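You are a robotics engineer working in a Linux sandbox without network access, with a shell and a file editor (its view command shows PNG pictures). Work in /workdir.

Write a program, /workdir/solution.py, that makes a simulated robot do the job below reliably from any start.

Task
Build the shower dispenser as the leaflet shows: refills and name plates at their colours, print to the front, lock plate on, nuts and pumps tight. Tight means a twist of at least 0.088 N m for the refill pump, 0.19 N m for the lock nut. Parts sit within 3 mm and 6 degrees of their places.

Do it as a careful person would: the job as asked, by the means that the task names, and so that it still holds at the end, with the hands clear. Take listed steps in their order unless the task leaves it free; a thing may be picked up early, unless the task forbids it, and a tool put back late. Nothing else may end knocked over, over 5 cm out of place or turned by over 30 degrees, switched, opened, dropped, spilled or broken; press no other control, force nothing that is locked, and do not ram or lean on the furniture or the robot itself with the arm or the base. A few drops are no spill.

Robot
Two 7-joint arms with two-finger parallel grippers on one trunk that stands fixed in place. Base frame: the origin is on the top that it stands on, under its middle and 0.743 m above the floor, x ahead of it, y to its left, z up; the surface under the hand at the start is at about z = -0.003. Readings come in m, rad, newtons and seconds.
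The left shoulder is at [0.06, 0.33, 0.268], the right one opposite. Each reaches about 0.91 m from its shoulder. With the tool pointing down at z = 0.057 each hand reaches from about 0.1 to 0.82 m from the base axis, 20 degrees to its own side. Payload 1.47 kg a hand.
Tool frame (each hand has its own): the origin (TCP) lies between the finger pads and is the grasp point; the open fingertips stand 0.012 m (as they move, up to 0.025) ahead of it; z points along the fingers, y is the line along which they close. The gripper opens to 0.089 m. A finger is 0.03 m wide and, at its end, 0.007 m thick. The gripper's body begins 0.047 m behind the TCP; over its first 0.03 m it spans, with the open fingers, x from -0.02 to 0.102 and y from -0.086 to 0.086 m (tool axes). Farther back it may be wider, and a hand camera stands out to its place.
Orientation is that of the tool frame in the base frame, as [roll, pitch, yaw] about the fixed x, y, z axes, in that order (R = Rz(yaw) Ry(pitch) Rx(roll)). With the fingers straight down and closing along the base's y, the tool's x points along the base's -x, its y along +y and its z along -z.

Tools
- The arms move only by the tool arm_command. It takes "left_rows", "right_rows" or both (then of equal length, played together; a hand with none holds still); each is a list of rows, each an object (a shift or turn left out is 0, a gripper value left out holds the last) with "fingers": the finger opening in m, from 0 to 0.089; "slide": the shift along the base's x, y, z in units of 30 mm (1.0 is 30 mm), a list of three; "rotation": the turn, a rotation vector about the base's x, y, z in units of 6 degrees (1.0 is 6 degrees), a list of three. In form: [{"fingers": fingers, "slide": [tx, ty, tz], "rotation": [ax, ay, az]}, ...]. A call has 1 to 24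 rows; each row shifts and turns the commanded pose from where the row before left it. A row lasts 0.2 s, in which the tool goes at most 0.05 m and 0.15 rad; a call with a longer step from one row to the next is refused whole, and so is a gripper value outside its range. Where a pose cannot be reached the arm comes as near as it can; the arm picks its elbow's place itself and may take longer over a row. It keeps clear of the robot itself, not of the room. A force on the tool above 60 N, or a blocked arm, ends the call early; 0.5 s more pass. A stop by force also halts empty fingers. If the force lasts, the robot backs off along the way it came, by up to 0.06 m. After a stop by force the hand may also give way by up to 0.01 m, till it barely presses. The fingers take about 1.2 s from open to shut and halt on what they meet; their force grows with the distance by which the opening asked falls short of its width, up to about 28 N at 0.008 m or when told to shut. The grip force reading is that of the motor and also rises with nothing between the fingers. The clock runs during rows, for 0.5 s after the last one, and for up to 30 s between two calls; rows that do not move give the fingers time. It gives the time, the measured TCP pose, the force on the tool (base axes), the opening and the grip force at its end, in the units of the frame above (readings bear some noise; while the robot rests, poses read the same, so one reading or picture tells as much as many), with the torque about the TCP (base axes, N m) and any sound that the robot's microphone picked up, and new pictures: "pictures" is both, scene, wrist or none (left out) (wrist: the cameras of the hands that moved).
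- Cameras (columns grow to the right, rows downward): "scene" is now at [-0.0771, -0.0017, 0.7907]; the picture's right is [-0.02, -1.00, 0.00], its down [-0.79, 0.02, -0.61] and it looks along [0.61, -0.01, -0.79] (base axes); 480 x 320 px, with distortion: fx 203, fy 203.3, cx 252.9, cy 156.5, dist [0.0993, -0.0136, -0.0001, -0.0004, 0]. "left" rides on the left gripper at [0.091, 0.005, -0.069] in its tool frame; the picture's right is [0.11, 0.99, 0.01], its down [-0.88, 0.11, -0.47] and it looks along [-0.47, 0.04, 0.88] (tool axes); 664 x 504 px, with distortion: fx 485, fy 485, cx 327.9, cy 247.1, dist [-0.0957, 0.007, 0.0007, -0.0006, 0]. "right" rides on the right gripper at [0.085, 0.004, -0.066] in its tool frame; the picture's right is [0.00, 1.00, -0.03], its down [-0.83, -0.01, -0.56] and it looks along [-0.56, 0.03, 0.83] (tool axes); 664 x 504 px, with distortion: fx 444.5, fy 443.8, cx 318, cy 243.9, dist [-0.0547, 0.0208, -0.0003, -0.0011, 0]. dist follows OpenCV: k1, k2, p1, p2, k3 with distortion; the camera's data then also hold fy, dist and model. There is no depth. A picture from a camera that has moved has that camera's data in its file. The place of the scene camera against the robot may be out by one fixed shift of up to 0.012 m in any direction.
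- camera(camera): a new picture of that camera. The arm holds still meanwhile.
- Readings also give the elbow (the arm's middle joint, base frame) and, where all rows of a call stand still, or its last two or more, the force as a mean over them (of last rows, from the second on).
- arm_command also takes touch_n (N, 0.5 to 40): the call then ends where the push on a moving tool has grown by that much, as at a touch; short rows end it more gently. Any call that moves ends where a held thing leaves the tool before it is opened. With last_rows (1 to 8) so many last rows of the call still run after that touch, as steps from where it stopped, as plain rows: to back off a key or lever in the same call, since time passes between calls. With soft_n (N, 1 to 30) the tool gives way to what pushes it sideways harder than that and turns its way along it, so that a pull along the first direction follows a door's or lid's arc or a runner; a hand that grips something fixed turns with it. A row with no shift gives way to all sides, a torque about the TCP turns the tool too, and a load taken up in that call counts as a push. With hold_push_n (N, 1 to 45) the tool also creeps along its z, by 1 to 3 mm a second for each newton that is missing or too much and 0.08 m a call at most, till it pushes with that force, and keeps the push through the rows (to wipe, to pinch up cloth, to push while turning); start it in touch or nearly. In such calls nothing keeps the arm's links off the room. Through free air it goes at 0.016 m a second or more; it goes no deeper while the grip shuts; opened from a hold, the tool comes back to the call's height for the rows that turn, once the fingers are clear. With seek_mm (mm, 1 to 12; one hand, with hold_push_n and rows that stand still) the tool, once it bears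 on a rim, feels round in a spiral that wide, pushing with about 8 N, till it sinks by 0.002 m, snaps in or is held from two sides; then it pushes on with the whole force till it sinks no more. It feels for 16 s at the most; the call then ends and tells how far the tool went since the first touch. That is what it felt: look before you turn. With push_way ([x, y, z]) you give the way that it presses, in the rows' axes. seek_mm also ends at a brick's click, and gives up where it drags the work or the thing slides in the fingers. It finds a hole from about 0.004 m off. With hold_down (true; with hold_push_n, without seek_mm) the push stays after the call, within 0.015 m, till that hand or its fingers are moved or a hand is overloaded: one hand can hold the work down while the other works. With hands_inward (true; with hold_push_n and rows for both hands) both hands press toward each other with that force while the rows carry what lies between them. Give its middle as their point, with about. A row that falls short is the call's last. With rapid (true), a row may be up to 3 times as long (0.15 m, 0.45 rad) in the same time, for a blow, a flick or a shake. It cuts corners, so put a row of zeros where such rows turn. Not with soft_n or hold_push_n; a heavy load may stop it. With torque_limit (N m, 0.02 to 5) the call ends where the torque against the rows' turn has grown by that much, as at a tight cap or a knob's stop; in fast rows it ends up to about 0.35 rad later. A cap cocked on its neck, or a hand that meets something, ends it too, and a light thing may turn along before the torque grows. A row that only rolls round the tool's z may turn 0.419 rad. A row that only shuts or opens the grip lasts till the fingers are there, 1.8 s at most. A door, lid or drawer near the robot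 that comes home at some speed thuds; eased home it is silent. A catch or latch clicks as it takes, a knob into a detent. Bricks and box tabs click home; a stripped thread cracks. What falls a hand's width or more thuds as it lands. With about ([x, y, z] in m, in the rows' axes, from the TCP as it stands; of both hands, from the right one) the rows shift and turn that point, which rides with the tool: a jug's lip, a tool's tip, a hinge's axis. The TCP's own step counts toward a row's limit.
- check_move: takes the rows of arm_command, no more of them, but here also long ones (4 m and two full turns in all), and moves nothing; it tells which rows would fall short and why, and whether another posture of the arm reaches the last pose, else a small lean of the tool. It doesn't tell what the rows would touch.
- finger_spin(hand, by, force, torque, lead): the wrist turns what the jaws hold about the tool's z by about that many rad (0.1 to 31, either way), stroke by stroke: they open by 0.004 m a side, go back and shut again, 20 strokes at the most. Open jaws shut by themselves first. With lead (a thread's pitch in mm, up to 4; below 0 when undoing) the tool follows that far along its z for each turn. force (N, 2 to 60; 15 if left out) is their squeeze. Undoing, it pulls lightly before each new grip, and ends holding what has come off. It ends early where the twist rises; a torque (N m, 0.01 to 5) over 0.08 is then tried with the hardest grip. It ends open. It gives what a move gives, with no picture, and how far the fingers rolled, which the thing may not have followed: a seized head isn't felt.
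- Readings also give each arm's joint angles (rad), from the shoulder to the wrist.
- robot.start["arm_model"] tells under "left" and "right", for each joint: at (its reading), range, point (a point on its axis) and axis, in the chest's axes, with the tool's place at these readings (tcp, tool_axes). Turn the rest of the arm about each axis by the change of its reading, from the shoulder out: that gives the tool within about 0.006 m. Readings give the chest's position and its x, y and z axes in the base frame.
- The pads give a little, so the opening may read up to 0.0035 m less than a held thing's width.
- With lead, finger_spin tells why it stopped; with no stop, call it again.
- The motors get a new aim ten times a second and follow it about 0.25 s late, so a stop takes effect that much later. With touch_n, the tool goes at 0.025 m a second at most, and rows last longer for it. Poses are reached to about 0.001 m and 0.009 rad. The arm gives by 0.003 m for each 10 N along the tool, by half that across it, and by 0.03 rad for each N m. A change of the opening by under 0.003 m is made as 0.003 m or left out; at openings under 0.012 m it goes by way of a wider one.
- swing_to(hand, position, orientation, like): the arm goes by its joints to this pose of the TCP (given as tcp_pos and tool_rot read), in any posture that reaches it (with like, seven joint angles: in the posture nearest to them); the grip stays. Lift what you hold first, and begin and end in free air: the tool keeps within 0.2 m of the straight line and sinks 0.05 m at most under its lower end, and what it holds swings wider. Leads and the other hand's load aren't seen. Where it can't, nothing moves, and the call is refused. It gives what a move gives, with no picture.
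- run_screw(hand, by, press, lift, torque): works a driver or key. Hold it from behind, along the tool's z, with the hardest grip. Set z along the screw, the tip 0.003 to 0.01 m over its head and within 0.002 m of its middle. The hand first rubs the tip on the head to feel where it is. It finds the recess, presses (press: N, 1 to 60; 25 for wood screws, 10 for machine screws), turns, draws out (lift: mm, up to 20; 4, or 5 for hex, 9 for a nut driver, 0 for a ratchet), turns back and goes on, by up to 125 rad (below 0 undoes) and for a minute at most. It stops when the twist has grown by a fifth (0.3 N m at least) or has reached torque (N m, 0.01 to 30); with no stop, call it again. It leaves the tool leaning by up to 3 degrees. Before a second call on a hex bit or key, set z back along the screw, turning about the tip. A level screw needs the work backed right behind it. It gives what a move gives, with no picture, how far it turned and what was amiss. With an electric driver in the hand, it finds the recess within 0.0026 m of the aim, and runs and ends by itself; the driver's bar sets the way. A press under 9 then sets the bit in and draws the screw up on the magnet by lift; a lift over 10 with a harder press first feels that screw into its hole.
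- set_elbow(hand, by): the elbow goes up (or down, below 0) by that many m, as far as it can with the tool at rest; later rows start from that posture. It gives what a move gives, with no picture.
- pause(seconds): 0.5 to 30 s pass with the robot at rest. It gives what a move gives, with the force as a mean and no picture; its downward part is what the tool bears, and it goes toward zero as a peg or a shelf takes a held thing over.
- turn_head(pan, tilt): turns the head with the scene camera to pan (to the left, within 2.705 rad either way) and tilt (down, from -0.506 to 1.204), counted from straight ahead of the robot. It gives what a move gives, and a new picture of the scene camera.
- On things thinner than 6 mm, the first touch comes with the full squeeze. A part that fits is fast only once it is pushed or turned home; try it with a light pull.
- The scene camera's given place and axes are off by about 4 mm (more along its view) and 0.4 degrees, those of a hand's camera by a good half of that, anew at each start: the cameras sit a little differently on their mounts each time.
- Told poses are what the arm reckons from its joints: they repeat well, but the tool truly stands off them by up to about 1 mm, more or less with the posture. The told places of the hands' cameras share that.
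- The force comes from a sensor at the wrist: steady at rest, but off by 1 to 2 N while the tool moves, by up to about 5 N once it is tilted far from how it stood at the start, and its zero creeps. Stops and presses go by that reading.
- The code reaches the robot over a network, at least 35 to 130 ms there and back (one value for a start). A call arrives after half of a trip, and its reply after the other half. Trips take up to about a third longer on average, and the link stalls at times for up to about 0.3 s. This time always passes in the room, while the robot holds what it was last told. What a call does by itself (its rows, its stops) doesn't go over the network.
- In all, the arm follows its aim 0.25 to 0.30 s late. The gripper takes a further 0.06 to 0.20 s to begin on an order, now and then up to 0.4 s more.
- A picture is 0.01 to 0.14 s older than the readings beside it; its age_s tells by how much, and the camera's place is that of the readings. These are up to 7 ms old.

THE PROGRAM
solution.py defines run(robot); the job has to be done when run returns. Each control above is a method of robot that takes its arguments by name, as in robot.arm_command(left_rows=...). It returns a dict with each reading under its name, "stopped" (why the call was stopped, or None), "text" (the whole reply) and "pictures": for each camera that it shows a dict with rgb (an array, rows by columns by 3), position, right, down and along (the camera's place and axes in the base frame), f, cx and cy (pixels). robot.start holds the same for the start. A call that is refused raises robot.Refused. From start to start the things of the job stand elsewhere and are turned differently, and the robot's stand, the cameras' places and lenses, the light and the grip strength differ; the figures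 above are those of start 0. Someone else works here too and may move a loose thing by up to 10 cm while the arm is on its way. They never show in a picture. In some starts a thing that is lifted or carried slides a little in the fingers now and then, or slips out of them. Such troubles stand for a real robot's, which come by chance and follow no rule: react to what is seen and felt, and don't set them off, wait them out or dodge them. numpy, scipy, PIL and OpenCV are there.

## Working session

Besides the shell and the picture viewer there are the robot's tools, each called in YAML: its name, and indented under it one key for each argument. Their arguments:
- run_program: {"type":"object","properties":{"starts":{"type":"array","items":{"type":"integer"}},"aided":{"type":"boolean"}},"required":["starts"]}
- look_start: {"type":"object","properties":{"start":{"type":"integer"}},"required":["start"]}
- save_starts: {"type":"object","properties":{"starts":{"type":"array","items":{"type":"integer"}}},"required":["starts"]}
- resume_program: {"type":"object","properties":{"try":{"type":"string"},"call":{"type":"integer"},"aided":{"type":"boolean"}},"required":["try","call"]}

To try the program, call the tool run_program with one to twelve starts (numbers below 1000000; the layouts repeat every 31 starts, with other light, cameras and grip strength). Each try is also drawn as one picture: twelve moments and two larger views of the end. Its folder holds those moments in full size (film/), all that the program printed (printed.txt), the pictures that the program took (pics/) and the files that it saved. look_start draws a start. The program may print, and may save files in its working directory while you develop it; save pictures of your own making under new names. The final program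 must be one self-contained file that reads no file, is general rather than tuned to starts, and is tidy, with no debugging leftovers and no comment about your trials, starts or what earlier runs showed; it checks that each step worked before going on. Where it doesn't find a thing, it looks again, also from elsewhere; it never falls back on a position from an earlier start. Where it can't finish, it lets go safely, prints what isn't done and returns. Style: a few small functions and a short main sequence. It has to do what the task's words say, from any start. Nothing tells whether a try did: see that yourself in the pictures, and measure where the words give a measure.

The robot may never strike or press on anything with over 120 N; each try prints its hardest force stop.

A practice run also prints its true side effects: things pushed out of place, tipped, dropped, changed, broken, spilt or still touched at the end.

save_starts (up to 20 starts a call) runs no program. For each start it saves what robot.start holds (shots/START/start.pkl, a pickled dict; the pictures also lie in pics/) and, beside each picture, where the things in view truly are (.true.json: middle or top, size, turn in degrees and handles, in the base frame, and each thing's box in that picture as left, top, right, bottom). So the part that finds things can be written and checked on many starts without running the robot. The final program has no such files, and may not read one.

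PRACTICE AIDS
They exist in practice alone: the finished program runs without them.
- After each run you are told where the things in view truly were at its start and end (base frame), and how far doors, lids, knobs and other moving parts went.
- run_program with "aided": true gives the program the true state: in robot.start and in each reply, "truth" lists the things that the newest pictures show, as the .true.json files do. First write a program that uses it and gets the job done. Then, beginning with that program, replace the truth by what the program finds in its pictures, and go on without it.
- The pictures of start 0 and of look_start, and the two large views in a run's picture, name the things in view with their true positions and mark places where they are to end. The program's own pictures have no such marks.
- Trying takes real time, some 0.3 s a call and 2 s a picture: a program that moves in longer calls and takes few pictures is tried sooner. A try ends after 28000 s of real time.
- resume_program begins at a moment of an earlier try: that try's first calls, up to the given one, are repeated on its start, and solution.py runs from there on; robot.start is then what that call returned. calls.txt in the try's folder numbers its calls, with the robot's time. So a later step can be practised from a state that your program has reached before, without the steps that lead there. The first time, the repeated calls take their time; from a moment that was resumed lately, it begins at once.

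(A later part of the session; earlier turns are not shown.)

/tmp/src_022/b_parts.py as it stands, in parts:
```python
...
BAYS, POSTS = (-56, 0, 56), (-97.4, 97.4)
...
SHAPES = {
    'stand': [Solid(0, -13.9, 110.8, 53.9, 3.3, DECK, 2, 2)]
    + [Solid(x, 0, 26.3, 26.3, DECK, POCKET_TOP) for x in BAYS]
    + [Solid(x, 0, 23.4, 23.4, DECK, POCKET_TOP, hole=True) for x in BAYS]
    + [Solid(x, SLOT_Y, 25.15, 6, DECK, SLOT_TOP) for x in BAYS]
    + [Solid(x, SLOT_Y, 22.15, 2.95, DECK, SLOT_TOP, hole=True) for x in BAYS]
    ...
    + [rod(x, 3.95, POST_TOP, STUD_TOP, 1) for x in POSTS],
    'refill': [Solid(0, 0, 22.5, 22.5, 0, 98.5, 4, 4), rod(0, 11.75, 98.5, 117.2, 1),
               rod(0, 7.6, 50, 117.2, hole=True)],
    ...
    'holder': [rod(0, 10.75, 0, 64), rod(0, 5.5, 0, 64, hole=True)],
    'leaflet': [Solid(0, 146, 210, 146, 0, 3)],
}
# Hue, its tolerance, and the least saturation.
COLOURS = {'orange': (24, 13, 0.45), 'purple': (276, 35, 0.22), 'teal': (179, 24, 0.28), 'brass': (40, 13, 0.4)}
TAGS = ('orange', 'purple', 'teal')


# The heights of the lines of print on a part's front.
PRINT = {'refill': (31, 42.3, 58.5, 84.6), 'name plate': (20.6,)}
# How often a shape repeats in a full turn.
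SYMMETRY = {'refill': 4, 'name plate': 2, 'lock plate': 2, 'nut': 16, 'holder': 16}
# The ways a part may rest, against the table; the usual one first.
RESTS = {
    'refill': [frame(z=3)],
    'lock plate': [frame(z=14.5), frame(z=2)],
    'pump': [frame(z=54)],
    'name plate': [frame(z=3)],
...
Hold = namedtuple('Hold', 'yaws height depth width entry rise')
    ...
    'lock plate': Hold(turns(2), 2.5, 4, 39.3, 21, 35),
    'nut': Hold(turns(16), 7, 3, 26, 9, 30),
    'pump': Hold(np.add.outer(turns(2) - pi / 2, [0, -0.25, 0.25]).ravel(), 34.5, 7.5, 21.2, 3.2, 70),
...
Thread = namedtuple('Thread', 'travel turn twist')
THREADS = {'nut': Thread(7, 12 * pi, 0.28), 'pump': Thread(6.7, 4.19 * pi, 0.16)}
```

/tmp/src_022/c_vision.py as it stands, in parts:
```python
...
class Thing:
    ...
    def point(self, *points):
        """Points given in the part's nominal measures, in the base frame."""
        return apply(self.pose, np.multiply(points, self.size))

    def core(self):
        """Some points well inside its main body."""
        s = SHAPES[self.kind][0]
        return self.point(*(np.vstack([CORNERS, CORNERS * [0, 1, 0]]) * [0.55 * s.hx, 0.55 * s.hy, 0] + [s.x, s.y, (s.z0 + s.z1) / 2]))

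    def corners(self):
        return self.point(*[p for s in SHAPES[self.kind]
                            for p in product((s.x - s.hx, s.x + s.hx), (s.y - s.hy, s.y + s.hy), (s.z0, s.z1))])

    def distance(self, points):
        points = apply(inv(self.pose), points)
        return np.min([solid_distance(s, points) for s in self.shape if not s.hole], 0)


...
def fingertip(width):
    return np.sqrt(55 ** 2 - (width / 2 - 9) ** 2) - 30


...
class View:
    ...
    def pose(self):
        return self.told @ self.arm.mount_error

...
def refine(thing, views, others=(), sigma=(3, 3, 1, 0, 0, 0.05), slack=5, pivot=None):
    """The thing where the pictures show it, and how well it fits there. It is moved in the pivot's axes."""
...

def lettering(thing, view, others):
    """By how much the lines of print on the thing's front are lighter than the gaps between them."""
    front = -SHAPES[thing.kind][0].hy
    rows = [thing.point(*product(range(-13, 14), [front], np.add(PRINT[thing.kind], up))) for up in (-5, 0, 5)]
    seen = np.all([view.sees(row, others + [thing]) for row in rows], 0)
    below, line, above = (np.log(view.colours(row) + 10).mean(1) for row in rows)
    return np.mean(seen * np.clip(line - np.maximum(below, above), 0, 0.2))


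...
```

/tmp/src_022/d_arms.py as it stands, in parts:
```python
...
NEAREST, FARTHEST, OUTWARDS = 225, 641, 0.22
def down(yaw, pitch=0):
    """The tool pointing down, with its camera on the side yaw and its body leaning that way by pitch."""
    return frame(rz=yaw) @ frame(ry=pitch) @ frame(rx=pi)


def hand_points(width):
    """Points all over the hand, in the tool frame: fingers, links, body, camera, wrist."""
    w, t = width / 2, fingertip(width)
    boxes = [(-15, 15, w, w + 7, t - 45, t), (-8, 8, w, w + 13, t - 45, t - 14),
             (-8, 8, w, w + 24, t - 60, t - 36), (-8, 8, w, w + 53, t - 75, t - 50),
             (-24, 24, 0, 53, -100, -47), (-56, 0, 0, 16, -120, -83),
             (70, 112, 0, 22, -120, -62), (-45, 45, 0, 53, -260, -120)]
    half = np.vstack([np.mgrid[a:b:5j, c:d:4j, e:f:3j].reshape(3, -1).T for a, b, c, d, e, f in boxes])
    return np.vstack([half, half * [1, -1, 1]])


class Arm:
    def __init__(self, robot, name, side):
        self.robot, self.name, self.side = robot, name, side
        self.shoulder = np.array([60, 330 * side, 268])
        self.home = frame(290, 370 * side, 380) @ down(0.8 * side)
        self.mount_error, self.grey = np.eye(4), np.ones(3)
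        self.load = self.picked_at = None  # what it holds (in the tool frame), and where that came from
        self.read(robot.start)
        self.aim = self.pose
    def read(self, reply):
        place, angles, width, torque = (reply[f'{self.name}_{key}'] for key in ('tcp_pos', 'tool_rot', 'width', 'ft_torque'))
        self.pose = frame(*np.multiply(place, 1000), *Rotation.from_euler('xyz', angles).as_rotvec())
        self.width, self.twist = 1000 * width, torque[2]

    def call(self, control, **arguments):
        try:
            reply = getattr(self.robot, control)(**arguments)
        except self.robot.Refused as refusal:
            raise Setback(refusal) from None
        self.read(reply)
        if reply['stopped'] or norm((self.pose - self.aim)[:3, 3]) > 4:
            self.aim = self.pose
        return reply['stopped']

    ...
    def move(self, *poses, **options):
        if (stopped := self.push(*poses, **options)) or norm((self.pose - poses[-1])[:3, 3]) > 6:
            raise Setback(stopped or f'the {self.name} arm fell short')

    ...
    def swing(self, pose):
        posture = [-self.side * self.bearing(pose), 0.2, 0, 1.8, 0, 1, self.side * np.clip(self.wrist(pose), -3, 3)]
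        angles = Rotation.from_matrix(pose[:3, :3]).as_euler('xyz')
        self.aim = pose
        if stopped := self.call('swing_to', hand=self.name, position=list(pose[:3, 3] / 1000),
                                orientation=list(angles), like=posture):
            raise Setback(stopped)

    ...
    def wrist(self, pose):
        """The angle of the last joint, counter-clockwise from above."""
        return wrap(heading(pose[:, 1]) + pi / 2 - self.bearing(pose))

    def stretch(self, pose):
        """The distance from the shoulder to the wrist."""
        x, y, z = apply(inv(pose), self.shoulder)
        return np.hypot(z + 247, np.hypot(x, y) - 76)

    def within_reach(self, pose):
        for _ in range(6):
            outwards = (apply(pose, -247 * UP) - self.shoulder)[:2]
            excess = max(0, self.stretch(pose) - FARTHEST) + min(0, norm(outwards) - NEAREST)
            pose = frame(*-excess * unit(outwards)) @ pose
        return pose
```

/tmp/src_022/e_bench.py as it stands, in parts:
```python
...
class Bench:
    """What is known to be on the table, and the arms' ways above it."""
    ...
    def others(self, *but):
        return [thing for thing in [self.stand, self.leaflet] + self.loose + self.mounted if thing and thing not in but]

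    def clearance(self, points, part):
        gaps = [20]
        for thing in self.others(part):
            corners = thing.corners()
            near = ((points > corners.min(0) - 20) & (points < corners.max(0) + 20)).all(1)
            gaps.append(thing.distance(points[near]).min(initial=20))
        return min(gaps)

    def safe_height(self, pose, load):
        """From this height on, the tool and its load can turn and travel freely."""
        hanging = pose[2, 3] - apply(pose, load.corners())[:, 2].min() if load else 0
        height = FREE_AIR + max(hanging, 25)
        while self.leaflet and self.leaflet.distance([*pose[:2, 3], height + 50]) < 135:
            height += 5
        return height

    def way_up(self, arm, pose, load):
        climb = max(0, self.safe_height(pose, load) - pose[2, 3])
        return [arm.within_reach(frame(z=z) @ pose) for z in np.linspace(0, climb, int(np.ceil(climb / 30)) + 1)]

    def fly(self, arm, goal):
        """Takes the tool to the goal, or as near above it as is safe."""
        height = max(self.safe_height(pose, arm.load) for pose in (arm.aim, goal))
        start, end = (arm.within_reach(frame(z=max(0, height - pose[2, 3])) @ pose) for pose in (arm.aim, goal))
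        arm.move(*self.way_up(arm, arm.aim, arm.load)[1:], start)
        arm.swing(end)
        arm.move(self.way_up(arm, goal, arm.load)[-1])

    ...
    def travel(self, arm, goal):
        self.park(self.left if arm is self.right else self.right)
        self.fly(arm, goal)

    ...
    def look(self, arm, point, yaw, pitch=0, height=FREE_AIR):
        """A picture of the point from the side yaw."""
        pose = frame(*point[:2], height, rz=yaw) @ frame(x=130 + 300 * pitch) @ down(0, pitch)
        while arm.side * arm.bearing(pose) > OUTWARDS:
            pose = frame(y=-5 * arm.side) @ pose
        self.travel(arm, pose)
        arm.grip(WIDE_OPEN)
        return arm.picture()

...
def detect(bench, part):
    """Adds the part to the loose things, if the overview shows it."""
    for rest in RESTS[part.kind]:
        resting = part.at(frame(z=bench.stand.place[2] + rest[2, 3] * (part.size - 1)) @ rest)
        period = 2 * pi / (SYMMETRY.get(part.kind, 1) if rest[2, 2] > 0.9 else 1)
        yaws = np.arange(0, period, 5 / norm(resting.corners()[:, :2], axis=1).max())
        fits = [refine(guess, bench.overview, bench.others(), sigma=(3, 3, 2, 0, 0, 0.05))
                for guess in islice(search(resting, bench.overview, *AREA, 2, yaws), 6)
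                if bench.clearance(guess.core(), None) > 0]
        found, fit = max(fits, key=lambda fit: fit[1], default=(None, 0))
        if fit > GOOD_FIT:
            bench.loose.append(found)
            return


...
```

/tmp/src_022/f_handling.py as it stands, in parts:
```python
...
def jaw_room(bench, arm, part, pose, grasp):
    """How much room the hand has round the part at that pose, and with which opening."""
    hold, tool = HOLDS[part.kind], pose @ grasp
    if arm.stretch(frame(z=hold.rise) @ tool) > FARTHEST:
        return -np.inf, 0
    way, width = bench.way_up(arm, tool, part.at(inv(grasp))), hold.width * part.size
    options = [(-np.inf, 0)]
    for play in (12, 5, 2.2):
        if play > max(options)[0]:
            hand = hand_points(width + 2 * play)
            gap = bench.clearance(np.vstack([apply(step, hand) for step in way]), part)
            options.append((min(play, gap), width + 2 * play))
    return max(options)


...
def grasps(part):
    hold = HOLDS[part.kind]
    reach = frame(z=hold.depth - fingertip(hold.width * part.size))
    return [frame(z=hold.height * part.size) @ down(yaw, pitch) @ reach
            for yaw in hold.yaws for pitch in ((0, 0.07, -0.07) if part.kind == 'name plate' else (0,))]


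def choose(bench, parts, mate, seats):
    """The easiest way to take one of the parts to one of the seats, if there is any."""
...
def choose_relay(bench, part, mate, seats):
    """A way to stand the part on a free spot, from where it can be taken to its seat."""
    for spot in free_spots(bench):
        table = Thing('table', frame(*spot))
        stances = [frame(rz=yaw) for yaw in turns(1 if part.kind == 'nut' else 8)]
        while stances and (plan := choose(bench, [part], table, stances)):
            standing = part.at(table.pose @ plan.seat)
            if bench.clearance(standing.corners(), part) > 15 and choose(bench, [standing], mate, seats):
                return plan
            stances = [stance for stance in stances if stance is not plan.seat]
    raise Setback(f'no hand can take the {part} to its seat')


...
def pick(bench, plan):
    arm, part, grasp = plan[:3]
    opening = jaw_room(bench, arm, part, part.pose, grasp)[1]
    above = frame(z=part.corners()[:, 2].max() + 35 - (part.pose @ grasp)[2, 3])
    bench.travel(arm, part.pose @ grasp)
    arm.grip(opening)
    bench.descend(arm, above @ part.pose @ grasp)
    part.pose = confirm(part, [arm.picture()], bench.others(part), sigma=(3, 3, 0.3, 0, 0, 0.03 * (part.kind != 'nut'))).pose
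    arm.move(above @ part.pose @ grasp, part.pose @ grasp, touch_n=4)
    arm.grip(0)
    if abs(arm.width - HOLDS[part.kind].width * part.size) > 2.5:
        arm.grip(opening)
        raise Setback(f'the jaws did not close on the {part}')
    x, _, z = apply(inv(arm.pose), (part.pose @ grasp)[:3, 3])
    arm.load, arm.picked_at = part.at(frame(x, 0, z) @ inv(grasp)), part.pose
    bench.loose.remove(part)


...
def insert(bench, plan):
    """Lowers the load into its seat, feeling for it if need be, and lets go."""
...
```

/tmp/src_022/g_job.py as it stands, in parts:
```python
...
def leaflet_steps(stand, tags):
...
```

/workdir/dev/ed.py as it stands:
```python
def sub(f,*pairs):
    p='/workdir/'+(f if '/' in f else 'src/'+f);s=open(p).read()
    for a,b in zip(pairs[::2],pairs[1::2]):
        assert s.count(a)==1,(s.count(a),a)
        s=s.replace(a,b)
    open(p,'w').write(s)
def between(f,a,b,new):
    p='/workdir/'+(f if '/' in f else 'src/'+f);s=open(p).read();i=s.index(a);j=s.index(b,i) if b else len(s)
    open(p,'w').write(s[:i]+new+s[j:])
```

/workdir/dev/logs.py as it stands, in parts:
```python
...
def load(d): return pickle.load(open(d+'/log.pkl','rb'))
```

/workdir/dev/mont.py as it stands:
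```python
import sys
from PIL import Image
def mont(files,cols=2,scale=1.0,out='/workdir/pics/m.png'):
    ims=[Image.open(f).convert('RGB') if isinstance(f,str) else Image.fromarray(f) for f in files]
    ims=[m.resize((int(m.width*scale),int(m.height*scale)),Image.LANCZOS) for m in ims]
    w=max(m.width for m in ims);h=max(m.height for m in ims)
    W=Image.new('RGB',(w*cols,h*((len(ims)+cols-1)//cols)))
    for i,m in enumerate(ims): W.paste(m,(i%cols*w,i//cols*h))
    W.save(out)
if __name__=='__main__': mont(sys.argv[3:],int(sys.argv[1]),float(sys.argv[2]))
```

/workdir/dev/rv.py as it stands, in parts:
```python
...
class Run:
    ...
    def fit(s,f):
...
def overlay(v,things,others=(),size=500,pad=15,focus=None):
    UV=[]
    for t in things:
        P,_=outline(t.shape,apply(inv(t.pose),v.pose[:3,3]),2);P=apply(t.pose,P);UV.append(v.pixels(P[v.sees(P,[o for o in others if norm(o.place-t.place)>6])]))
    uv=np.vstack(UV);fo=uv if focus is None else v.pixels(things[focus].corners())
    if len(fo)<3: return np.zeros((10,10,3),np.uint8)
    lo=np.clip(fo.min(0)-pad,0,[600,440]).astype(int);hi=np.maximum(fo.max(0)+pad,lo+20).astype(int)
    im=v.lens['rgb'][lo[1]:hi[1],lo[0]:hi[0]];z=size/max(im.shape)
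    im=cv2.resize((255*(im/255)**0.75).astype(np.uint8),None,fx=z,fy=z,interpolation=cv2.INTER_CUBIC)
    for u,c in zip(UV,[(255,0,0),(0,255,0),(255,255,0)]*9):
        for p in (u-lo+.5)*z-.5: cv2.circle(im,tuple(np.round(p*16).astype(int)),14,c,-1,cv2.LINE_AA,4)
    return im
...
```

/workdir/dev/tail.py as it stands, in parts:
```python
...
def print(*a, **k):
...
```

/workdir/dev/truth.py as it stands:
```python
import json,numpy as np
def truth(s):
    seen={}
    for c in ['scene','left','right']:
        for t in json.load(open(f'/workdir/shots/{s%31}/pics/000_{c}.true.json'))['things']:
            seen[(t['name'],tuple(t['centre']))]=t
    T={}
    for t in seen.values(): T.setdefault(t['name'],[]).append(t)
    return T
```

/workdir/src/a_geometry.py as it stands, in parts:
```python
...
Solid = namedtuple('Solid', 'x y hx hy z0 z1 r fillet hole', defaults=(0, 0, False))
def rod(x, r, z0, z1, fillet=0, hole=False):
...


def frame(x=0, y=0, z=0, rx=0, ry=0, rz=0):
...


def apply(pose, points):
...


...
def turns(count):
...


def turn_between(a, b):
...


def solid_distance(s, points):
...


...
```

```bash
cd /workdir && PYTHONPATH=dev python3 -B - <<'E'
from ed import *
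between('b_parts.py',"    'refill': [Solid","    'leaflet'","""    'refill': [Solid(0, 0, 22.6, 22.6, 0, 98.3, 5.5, 5.5), rod(0, 11.7, 98.3, 117.1),
               rod(0, 7.6, 50, 117.1, hole=True)],
    'name plate': [Solid(0, 0, 21.4, 2.2, 0, 30.9, 0.3, 0.3)],
    'lock plate': [Solid(0, 0, 110.4, 19.6, 0, 4.7)]
    + [rod(x, 13.15, 0, 4.7, hole=True) for x in BAYS]
    + [rod(x, 4.25, 0, 4.7, hole=True) for x in POSTS],
    'nut': [rod(0, 12.7, 0, 14.4), rod(0, 4.6, 0, 14.4, hole=True)],
    'pump': [rod(0, 15.2, 0, 16.6, 0.7), rod(0, 10.6, 30.3, 39.8, 0.5), rod(0, 3.9, 16.6, 30.3),
             rod(0, 2.5, -50, 0), Solid(0, -13.6, 2.7, 9.7, 32.7, 38.5, 2.6, 2.6)],
""")
sub('b_parts.py',"# Hue, its","SURFACES = {kind: np.vstack([surface(s) for s in shape if not s.hole]) for kind, shape in SHAPES.items()}\n# Hue, its",
 "TAGS = ('orange', 'purple', 'teal')\n\n\n","TAGS = ('orange', 'purple', 'teal')\n",", 'holder': 16","",
 "'refill': [frame(z=3)]","'refill': [frame(z=3.5)]","frame(z=14.5)","frame(z=15.5)","frame(z=54)","frame(z=56)",
 "Hold(turns(16), 7, 3, 26, 9, 30)","Hold(turns(16), 7, 4, 26, 9, 30)")
sub('c_vision.py',"        return apply(self.pose, np.multiply(points, self.size))\n","""        return apply(self.pose, np.multiply(points, self.size))

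    def surface(self):
        return apply(self.pose, SURFACES[self.kind] * self.size)
""","""    def corners(self):
        return self.point(*[p for s in SHAPES[self.kind]
                            for p in product((s.x - s.hx, s.x + s.hx), (s.y - s.hy, s.y + s.hy), (s.z0, s.z1))])

""","","\n\n\n\n\ndef lettering","\n\n\ndef lettering")
between('d_arms.py','def hand_points','class Arm','''def hand_shape(width):
    """Boxes round the hand, in the tool frame: fingers, links, body, cable, camera, wrist."""
    w, t = width / 2, fingertip(width)
    finger = [(15, 7, t - 45, t), (8, 13, t - 45, t - 14), (8, 24, t - 66, t - 36), (8, 53, t - 80, t - 50)]
    return [Solid(0, side * (w + thick / 2), hx, thick / 2, z0, z1) for hx, thick, z0, z1 in finger for side in (-1, 1)] + [
        Solid(0, 0, 24, 53, -120, -47), Solid(-28, 0, 28, 16, -120, -83),
        Solid(91, 0, 21, 25, -120, -59), Solid(0, 0, 45, 53, -290, -120)]


''')
sub('d_arms.py',"        except self.robot.Refused as refusal:\n","        except self.robot.Refused as refusal:\n            self.aim = self.pose\n",
 "def within_reach(self, pose):","def within_reach(self, pose, margin=0):","self.stretch(pose) - FARTHEST)","self.stretch(pose) + margin - FARTHEST)")
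between('e_bench.py','    def clearance','    def safe_height','''    def clearance(self, shape, poses, part):
        """How near the shape comes to any thing but the part, in any of these poses."""
        points = np.vstack([thing.surface() for thing in self.others(part)])
        reach = np.max([[abs(s.x) + s.hx, abs(s.y) + s.hy, s.z1] for s in shape], 0) + 20
        points = np.vstack([apply(inv(pose), points) for pose in poses])
        near = points[(np.abs(points[:, :2]) < reach[:2]).all(1) & (points[:, 2] < reach[2])]
        return min(solid_distance(s, near).min(initial=20) for s in shape)

''')
sub('e_bench.py',"load.corners()","load.surface()",
"""        start, end = (arm.within_reach(frame(z=max(0, height - pose[2, 3])) @ pose) for pose in (arm.aim, goal))
        arm.move(*self.way_up(arm, arm.aim, arm.load)[1:], start)
        arm.swing(end)
""","""        start, end = (frame(z=max(0, height - pose[2, 3])) @ pose for pose in (arm.aim, goal))
        arm.move(*self.way_up(arm, arm.aim, arm.load)[1:], arm.within_reach(start))
        arm.swing(arm.within_reach(end, margin=15))
""","self.travel(arm, pose)","self.travel(arm, arm.within_reach(pose, margin=20))",
"resting.corners()","resting.surface()","if bench.clearance(guess.core(), None) > 0]","if all(other.distance(guess.core()).min() > 0 for other in bench.others())]")
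sub('f_handling.py',"""            hand = hand_points(width + 2 * play)
            gap = bench.clearance(np.vstack([apply(step, hand) for step in way]), part)
""","""            gap = bench.clearance(hand_shape(width + 2 * play), way, part)
""","bench.clearance(standing.corners(), part)","bench.clearance(part.shape, [standing.pose], part)","part.corners()","part.surface()")
sub('dev/rv.py',"things[focus].corners()","things[focus].surface()")
E
cat > dev/t13.py <<'E'
# offline planning over all layouts from the truth
from rv import *
from truth import truth
def bench_of(L):
    T=truth(L);b=Bench(NS(start=pickle.load(open('/workdir/shots/0/start.pkl','rb'))));t=T['dispenser stand'][0];s=t['size'][0]/.2216
    def mk(t,kind,col=None,dy=0,dz=0): return Thing(kind,frame(*np.multiply(t['centre'][:2],1000),t['foot_top_z'][0]*1000+dz*s,rz=np.radians(t['yaw']))@frame(y=dy*s),s,col)
    b.stand=mk(t,'stand',dy=13.7);t=T['shower dispenser leaflet'][0]
    b.leaflet=Thing('leaflet',frame(*np.multiply(t['centre'][:2],1000),t['foot_top_z'][0]*1000,rz=np.radians(t['yaw']))@frame(y=-96,rx=np.radians(65)))
    for n,c in zip(('shampoo','conditioner','body wash'),TAGS): b.loose+=[mk(t,'refill',c) for t in T.get(n+' refill',[])]+[mk(t,'name plate',c) for t in T.get(n+' plate',[])]
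    b.loose+=[mk(t,'lock plate') for t in T.get('lock plate',[])]+[mk(t,'nut','brass') for t in T.get('lock nut',[])]+[mk(t,'pump',None,3.5,50) for t in T.get('refill pump',[])]
    return b
if __name__=='__main__':
  for L in range(31):
    b=bench_of(L);o=[];t0=time.time()
    for jobs in leaflet_steps(b.stand,dict(zip(BAYS,TAGS))):
        jobs=sorted(jobs, key=lambda job: -(job.part.kind in THREADS) * norm((job.mate.pose @ job.seat)[:3, 3] - b.left.shoulder))
        for at,job in product(range(2),jobs):
            if job.part in b.mounted: continue
            kind,thread=job.part.kind,THREADS.get(job.part.kind,Thread(0,0,0))
            seats=[job.seat@frame(z=thread.travel,rz=thread.turn+y) for y in turns(1 if kind in PRINT else SYMMETRY.get(kind,1))]
            al=[t for t in b.loose if str(t)==str(job.part)];p=al and choose(b,al,job.mate,seats)
            if p: o.append(p.arm.name[0]+'%.0f/%.0f'%tuple(jaw_room(b,p.arm,p.part,P,p.grasp)[0] for P in (p.part.pose,p.mate.pose@p.seat)))
            elif at==0 and al: o.append('.');continue
            else: o.append('RELAY' if al else '?')
            if al: b.loose.remove(p.part if p else al[0])
            job.part.pose=job.mate.pose@job.seat;b.mounted.append(job.part)
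        o.append('|')
    print(L,*o,'%.0fs'%(time.time()-t0))
E
python3 dev/t13.py
```

```text
0 r8/12 r12/12 r12/12 | r12/11 r12/2 r12/2 | l10/10 | l12/12 l12/12 | l12/12 l12/12 l12/12 | 2s
1 r12/12 r12/12 r12/12 | l12/8 r12/2 r12/2 | l12/10 | l12/12 l7/12 | l12/12 l12/12 l12/12 | 3s
2 r12/12 r12/12 r12/12 | r12/6 r12/2 r12/2 | l12/10 | r7/12 l12/12 | r12/12 r12/12 r12/12 | 2s
3 r12/12 r12/12 r12/12 | r12/10 r12/2 r12/2 | l12/10 | r9/12 . RELAY | r12/12 l12/12 l12/11 | 3s
4 r12/12 r12/12 r12/12 | r12/11 r12/2 r12/2 | l12/10 | r2/12 l6/12 | r12/12 l12/12 l12/12 | 2s
5 r12/12 . r12/12 r12/12 | r12/10 r12/2 r12/2 | l9/10 | l12/12 l12/12 | r12/12 l12/12 l12/12 | 3s
6 r8/12 r12/12 r12/12 | r12/10 r12/2 r12/2 | l12/10 | l3/12 . RELAY | l12/12 l12/12 l12/12 | 3s
7 r6/12 r12/12 r12/12 | r12/7 r12/2 l12/2 | l12/10 | l7/12 . RELAY | l12/12 l12/12 l12/12 | 3s
8 r12/12 r12/12 r12/12 | r12/9 r12/2 r12/2 | l6/10 | l12/12 l12/12 | l12/12 l12/12 l12/12 | 2s
9 r4/12 r12/12 r12/12 | r12/11 r12/2 l12/2 | l12/10 | l12/12 l10/12 | l12/12 l12/12 l12/12 | 2s
10 . r12/11 r12/12 r12/12 | l12/6 r12/2 r12/2 | l12/10 | . . RELAY RELAY | l12/12 l12/12 l12/12 | 4s
11 r12/12 r12/12 r12/12 | r12/6 . r12/2 RELAY | l12/10 | . l11/12 RELAY | l12/12 l12/12 l12/12 | 3s
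12 r12/12 r12/12 r12/12 | r12/10 r12/2 r12/2 | l12/10 | l12/12 l12/12 | r12/12 l12/12 l12/12 | 3s
13 r12/12 r9/12 r12/12 | l12/8 l12/2 l7/2 | l12/10 | l12/12 l12/12 | l12/12 l12/12 l12/12 | 3s
14 r12/12 r12/12 r12/12 | r12/6 r12/2 l12/2 | l12/10 | l12/12 l12/12 | l12/12 l12/12 l12/12 | 3s
15 r12/12 r12/12 r12/12 | r12/6 l12/2 r12/2 | l12/10 | l12/12 l4/12 | l12/12 l12/12 l12/12 | 3s
16 r12/12 r12/12 r12/12 | r12/10 r12/2 l12/2 | l12/10 | l12/12 l12/12 | l12/12 l12/12 l12/12 | 2s
17 r12/12 r12/12 r12/12 | r12/6 r12/2 l12/2 | l12/10 | l6/12 l5/12 | l12/12 l12/12 l12/12 | 3s
18 r12/12 r12/12 r12/12 | r12/10 r12/2 . RELAY | l9/10 | r5/12 l7/12 | r12/12 r12/12 l12/12 | 3s
19 r3/12 r12/12 r12/12 | r12/8 r12/2 r12/2 | l12/10 | l12/12 l8/12 | l12/12 l12/12 l12/12 | 3s
20 r12/12 r12/12 r12/12 | r6/7 r12/2 r12/2 | l12/10 | l12/12 l12/12 | l12/12 l12/12 l12/12 | 2s
21 r12/12 r12/12 r12/12 | r12/11 l12/2 l12/2 | l12/10 | l12/12 . RELAY | l12/12 l12/12 l12/12 | 4s
22 r5/12 r12/12 r12/12 | r12/10 l12/2 r12/2 | l12/10 | l12/12 l12/12 | l12/12 l12/12 l12/12 | 3s
23 r11/12 r12/12 r12/12 | r12/6 r12/2 r12/2 | l12/10 | l2/12 . RELAY | l12/12 l12/12 l12/12 | 4s
24 r12/12 r12/12 r12/12 | l12/6 r12/2 l12/2 | l12/10 | l12/12 . RELAY | l12/12 l12/12 l12/12 | 3s
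25 r5/12 r12/12 r12/12 | r12/10 r12/2 r12/2 | l12/10 | l2/12 l3/12 | l12/12 l12/12 l12/12 | 3s
26 r12/12 r12/12 r12/12 | r8/5 r12/2 r12/2 | l5/10 | . l12/12 RELAY | r12/12 l12/12 l12/12 | 2s
27 r12/12 r12/12 r12/12 | l6/4 l12/2 l12/2 | l12/10 | l2/12 . RELAY | l12/12 l12/12 l12/12 | 3s
28 r10/12 r12/12 r12/12 | r12/10 r12/2 r12/2 | l12/10 | l12/12 l12/12 | r12/12 l12/12 l12/12 | 2s
29 r12/12 r12/12 r12/12 | r12/10 r12/2 r12/2 | l12/10 | r12/12 l3/12 | r12/12 l12/12 l12/12 | 3s
30 r12/12 r12/12 r12/12 | r12/6 r12/2 r12/2 | l12/10 | l12/12 l6/12 | l12/12 l12/12 l12/12 | 2s
```

```bash
cd /workdir && python3 - <<'E'
s=open('/workdir/dev/t13.py').read()
s=s.replace("else: o.append('RELAY' if al else '?')","""else: o.append('RELAY'+str([[round(max(-9,max(jaw_room(b,a,x,P or x.pose,g)[0] if P is None else jaw_room(b,a,x,P,g)[0] for g in grasps(job.part) for x in al))) for a in b.arms] for P in (None,job.mate.pose@seats[0])]) if al else '?')""").replace("    print(L,*o","    if 'RELAY' in str(o): print(L,*[x for x in o if '/' not in x]")
open('/workdir/dev/t13.py','w').write(s)
E
python3 dev/t13.py
```

```text
3 | | | . RELAY[[-9, -1], [12, 12]] | | 3s
6 | | | . RELAY[[-9, -5], [12, 12]] | | 3s
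7 | | | . RELAY[[-9, 1], [12, 12]] | | 3s
10 . | | | . . RELAY[[0, 0], [12, 12]] RELAY[[0, 0], [12, 12]] | | 6s
11 | . RELAY[[12, -9], [-2, 2]] | | . RELAY[[-9, 7], [-9, -9]] | | 3s
18 | . RELAY[[-3, -9], [2, 2]] | | | | 3s
21 | | | . RELAY[[-5, -5], [12, 12]] | | 4s
23 | | | . RELAY[[-3, -3], [12, 12]] | | 4s
24 | | | . RELAY[[-9, 1], [12, 12]] | | 3s
26 | | | . RELAY[[-9, 12], [12, -9]] | | 2s
27 | | | . RELAY[[-9, -1], [12, 12]] | | 3s
```

```bash
cd /workdir && PYTHONPATH=dev python3 -B - <<'E'
from ed import *
between('b_parts.py',"# How a part is held","# How far a part travels","""# How a part is held: the tool's yaws and pitches against it, the height of the held point, how far
# the fingertips pass it, and the width there. Then how deep the part enters its seat, and how far
# it has to go straight up to be free.
Hold = namedtuple('Hold', 'yaws pitches height depth width entry rise')
HOLDS = {
    'refill': Hold(turns(4), (0, 0.2, -0.2), 82, 12, 45.2, 20, 125),
    'name plate': Hold(turns(2) - pi / 2, (0, 0.1, -0.1, 0.25, -0.25), 26, 8, 43, 12, 30),
    'lock plate': Hold(turns(2), (0,), 2.5, 4, 39.2, 21, 35),
    'nut': Hold(turns(16), (0, 0.15, -0.15, 0.3, -0.3), 7, 4, 26, 9, 30),
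    'pump': Hold(np.add.outer(turns(2) - pi / 2, [0, -0.25, 0.25]).ravel(), (0,), 34.5, 7.5, 21.2, 3.2, 70),
}
""")
between('f_handling.py',"def grasps","def choose(","""def grasps(part, pitches=None):
    hold = HOLDS[part.kind]
    reach = hold.depth - fingertip(hold.width * part.size)
    return [frame(z=hold.height * part.size) @ down(yaw, pitch) @ frame(z=reach - 12 * abs(pitch))
            for yaw, pitch in product(hold.yaws, pitches or hold.pitches)]


""")
E
python3 dev/t13.py; python3 - <<'E'
import sys; sys.path.insert(0,'/workdir/dev')
from t13 import *
for L in (11,18):
    b=bench_of(L);print(b.stand.point((-97,0,0),(97,0,0),(-56,-53,0),(56,-53,0)),b.leaflet.point((-210,0,0),(210,0,0),(0,292,0)),[(str(t),t.place) for t in b.loose if t.kind=='name plate'])
E
```

```text
11 | . RELAY[[12, 12], [1, 2]] | | | | 8s
18 | . RELAY[[3, -9], [2, 2]] | | | | 9s
[[683.01  -7.75  -1.  ]
 [480.92  35.21  -1.  ]
 [652.04  56.54  -1.  ]
 [535.37  81.34  -1.  ]] [[ 310.88 -275.74   -1.  ]
 [ 332.86  143.69   -1.  ]
 [ 198.63  -59.57  263.64]] [('orange name plate', array([ 537., -226.,    3.])), ('purple name plate', array([ 446., -214.,    3.])), ('teal name plate', array([ 613., -212.,    3.]))]
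[[ 672.21 -125.81   -2.  ]
 [ 492.39  -87.59   -2.  ]
 [ 644.65  -68.6    -2.  ]
 [ 540.83  -46.54   -2.  ]] [[ 367.16 -179.4    -2.  ]
 [ 251.4   224.33   -2.  ]
 [ 190.66  -11.55  262.64]] [('orange name plate', array([ 559., -236.,    2.])), ('purple name plate', array([ 456., -227.,    2.])), ('teal name plate', array([ 643., -213.,    2.]))]
```

```bash
cd /workdir && cat > dev/t14.py <<'E'
from rv import *
from truth import truth
for L in range(31):
    x=[(k,t['tilt']) for k,v in truth(L).items() for t in v if t['tilt']>0 and 'leaf' not in k and 'shirt' not in k]
    if x: print(L,x)
ims=[]
for r in ('022_33','022_39'):
  R=Run(r)
  for f in R.F:
    if f[1].startswith('inspect'):
        f=R.fit(f);a,sa=refine(f.thing,f.views,f.others,**f.k)
        b,sb=refine(a,f.views,f.others,sigma=(3,3,2,.15,.15,.05),pivot=frame(*a.core().mean(0)),slack=0)
        print(r,f.n,a,'%.2f %.2f %.2f'%(f.share,sa,sb),np.degrees(turn_between(a.pose,b.pose)),b.place-a.place)
        if a.kind=='name plate' and r=='022_33': ims+=[overlay(v,[a,b],f.others,size=300,focus=0) for v in f.views[:2]]
mont(ims,4)
E
python3 dev/t14.py
```

```text
9 [('refill pump', 1)]
13 [('refill pump', 2)]Traceback (most recent call last):
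  File "/workdir/dev/t14.py", line 4, in <module>
    x=[(k,t['tilt']) for k,v in truth(L).items() for t in v if t['tilt']>0 and 'leaf' not in k and 'shirt' not in k]
                                                               ~^^^^^^^^
KeyError: 'tilt'
```

View /workdir/pics/m.png

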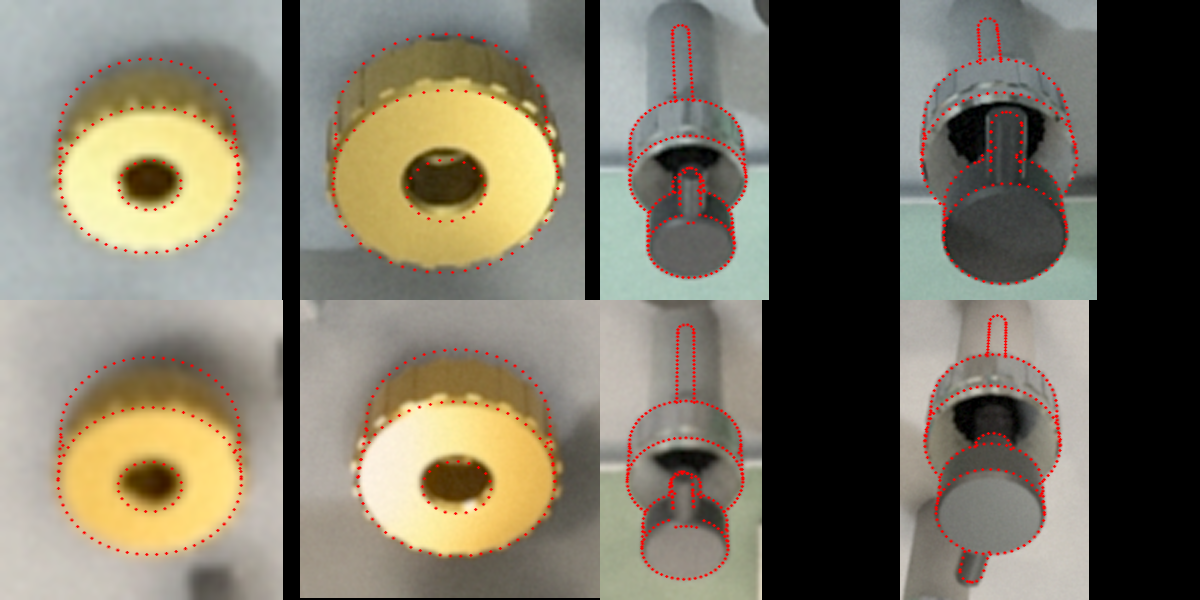

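```bash
cd /workdir && sed -i "s/if t\['tilt'\]>0/if t.get('tilt',0)>0/" dev/t14.py && python3 dev/t14.py
```

```text
9 [('refill pump', 1)]
13 [('refill pump', 2)]
16 [('refill pump', 1)]
022_33 88 orange refill 0.75 0.92 0.93 [ 0.   -0.05  0.  ] [ 0.08  0.   -0.  ]
022_33 114 purple refill 0.79 0.89 0.89 [-0.05 -0.17 -0.12] [ 0.23 -0.07  0.01]
022_33 143 teal refill 0.70 0.90 0.90 [-0.19 -0.14  0.19] [ 0.19 -0.2   0.03]
022_33 170 purple name plate 0.54 0.54 0.55 [ 1.33 -0.17 -0.19] [0.33 0.52 0.52]
022_33 203 orange name plate 0.92 0.91 0.91 [-0.17  0.23 -0.07] [-0.11 -0.06  0.04]
022_33 229 teal name plate 0.93 0.91 0.91 [ 0.06 -0.02 -0.01] [ 0.01  0.03 -0.  ]
022_33 256 purple name plate 0.55 0.52 0.56 [0.79 1.1  0.12] [-0.11  0.36  0.67]
022_33 289 purple name plate 0.54 0.50 0.58 [2.82 2.49 0.27] [-0.15  1.3   0.73]
022_33 322 purple name plate 0.57 0.51 0.58 [-2.2  -1.07 -0.19] [ 0.05 -1.03  0.64]
022_33 348 lock plate 0.93 0.93 0.93 [ 0.19 -0.03  0.  ] [0.01 0.03 0.  ]
022_33 374 brass nut 0.78 0.78 0.79 [ 1.65 -1.88  0.02] [0.47 0.44 0.01]
022_33 448 brass nut 0.75 0.76 0.74 [2.1  0.15 0.01] [-0.1   0.6  -0.12]
022_33 522 pump 0.69 0.68 0.69 [ 0.04  0.45 -0.12] [-0.22  0.04  0.  ]
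022_33 582 pump 0.66 0.70 0.70 [ 0.05 -0.16 -0.1 ] [ 0.09  0.04 -0.02]
022_33 639 pump 0.66 0.68 0.68 [-0.12 -0.36 -0.09] [ 0.19 -0.06 -0.03]
022_39 88 orange refill 0.82 0.93 0.94 [-0.19 -0.04 -0.04] [ 0.07 -0.24  0.  ]
022_39 114 purple refill 0.77 0.92 0.93 [-0.03 -0.03  0.05] [ 0.04 -0.04  0.01]
022_39 143 teal refill 0.81 0.93 0.94 [-0.05 -0.03 -0.03] [ 0.05 -0.06 -0.  ]
022_39 174 purple name plate 0.93 0.91 0.92 [ 0.18  0.08 -0.02] [-0.02  0.05  0.01]
022_39 200 orange name plate 0.67 0.66 0.81 [-2.5   1.37 -0.19] [-0.84 -1.31  0.09]
022_39 271 teal name plate 0.90 0.90 0.91 [-0.25 -0.07  0.03] [ 0.03 -0.07  0.01]
022_39 297 orange name plate 0.65 0.69 0.77 [ 0.92 -8.39 -0.02] [4.6  0.5  0.25]
022_39 323 lock plate 0.78 0.84 0.83 [0.29 0.12 0.02] [0.05 0.03 0.03]
022_39 350 brass nut 0.69 0.71 0.72 [ 0.85 -1.97 -0.02] [ 0.45  0.22 -0.28]
022_39 428 brass nut 0.71 0.68 0.72 [-0.31  0.19 -0.  ] [-0.14  0.07 -0.17]
022_39 509 pump 0.69 0.71 0.71 [ 0.29 -0.1   0.22] [0.06 0.11 0.03]
022_39 563 pump 0.65 0.68 0.71 [ 0.26 -0.27 -0.08] [ 0.13  0.13 -0.  ]
022_39 618 pump 0.67 0.68 0.69 [ 0.15 -0.3   0.15] [0.15 0.05 0.01]
```

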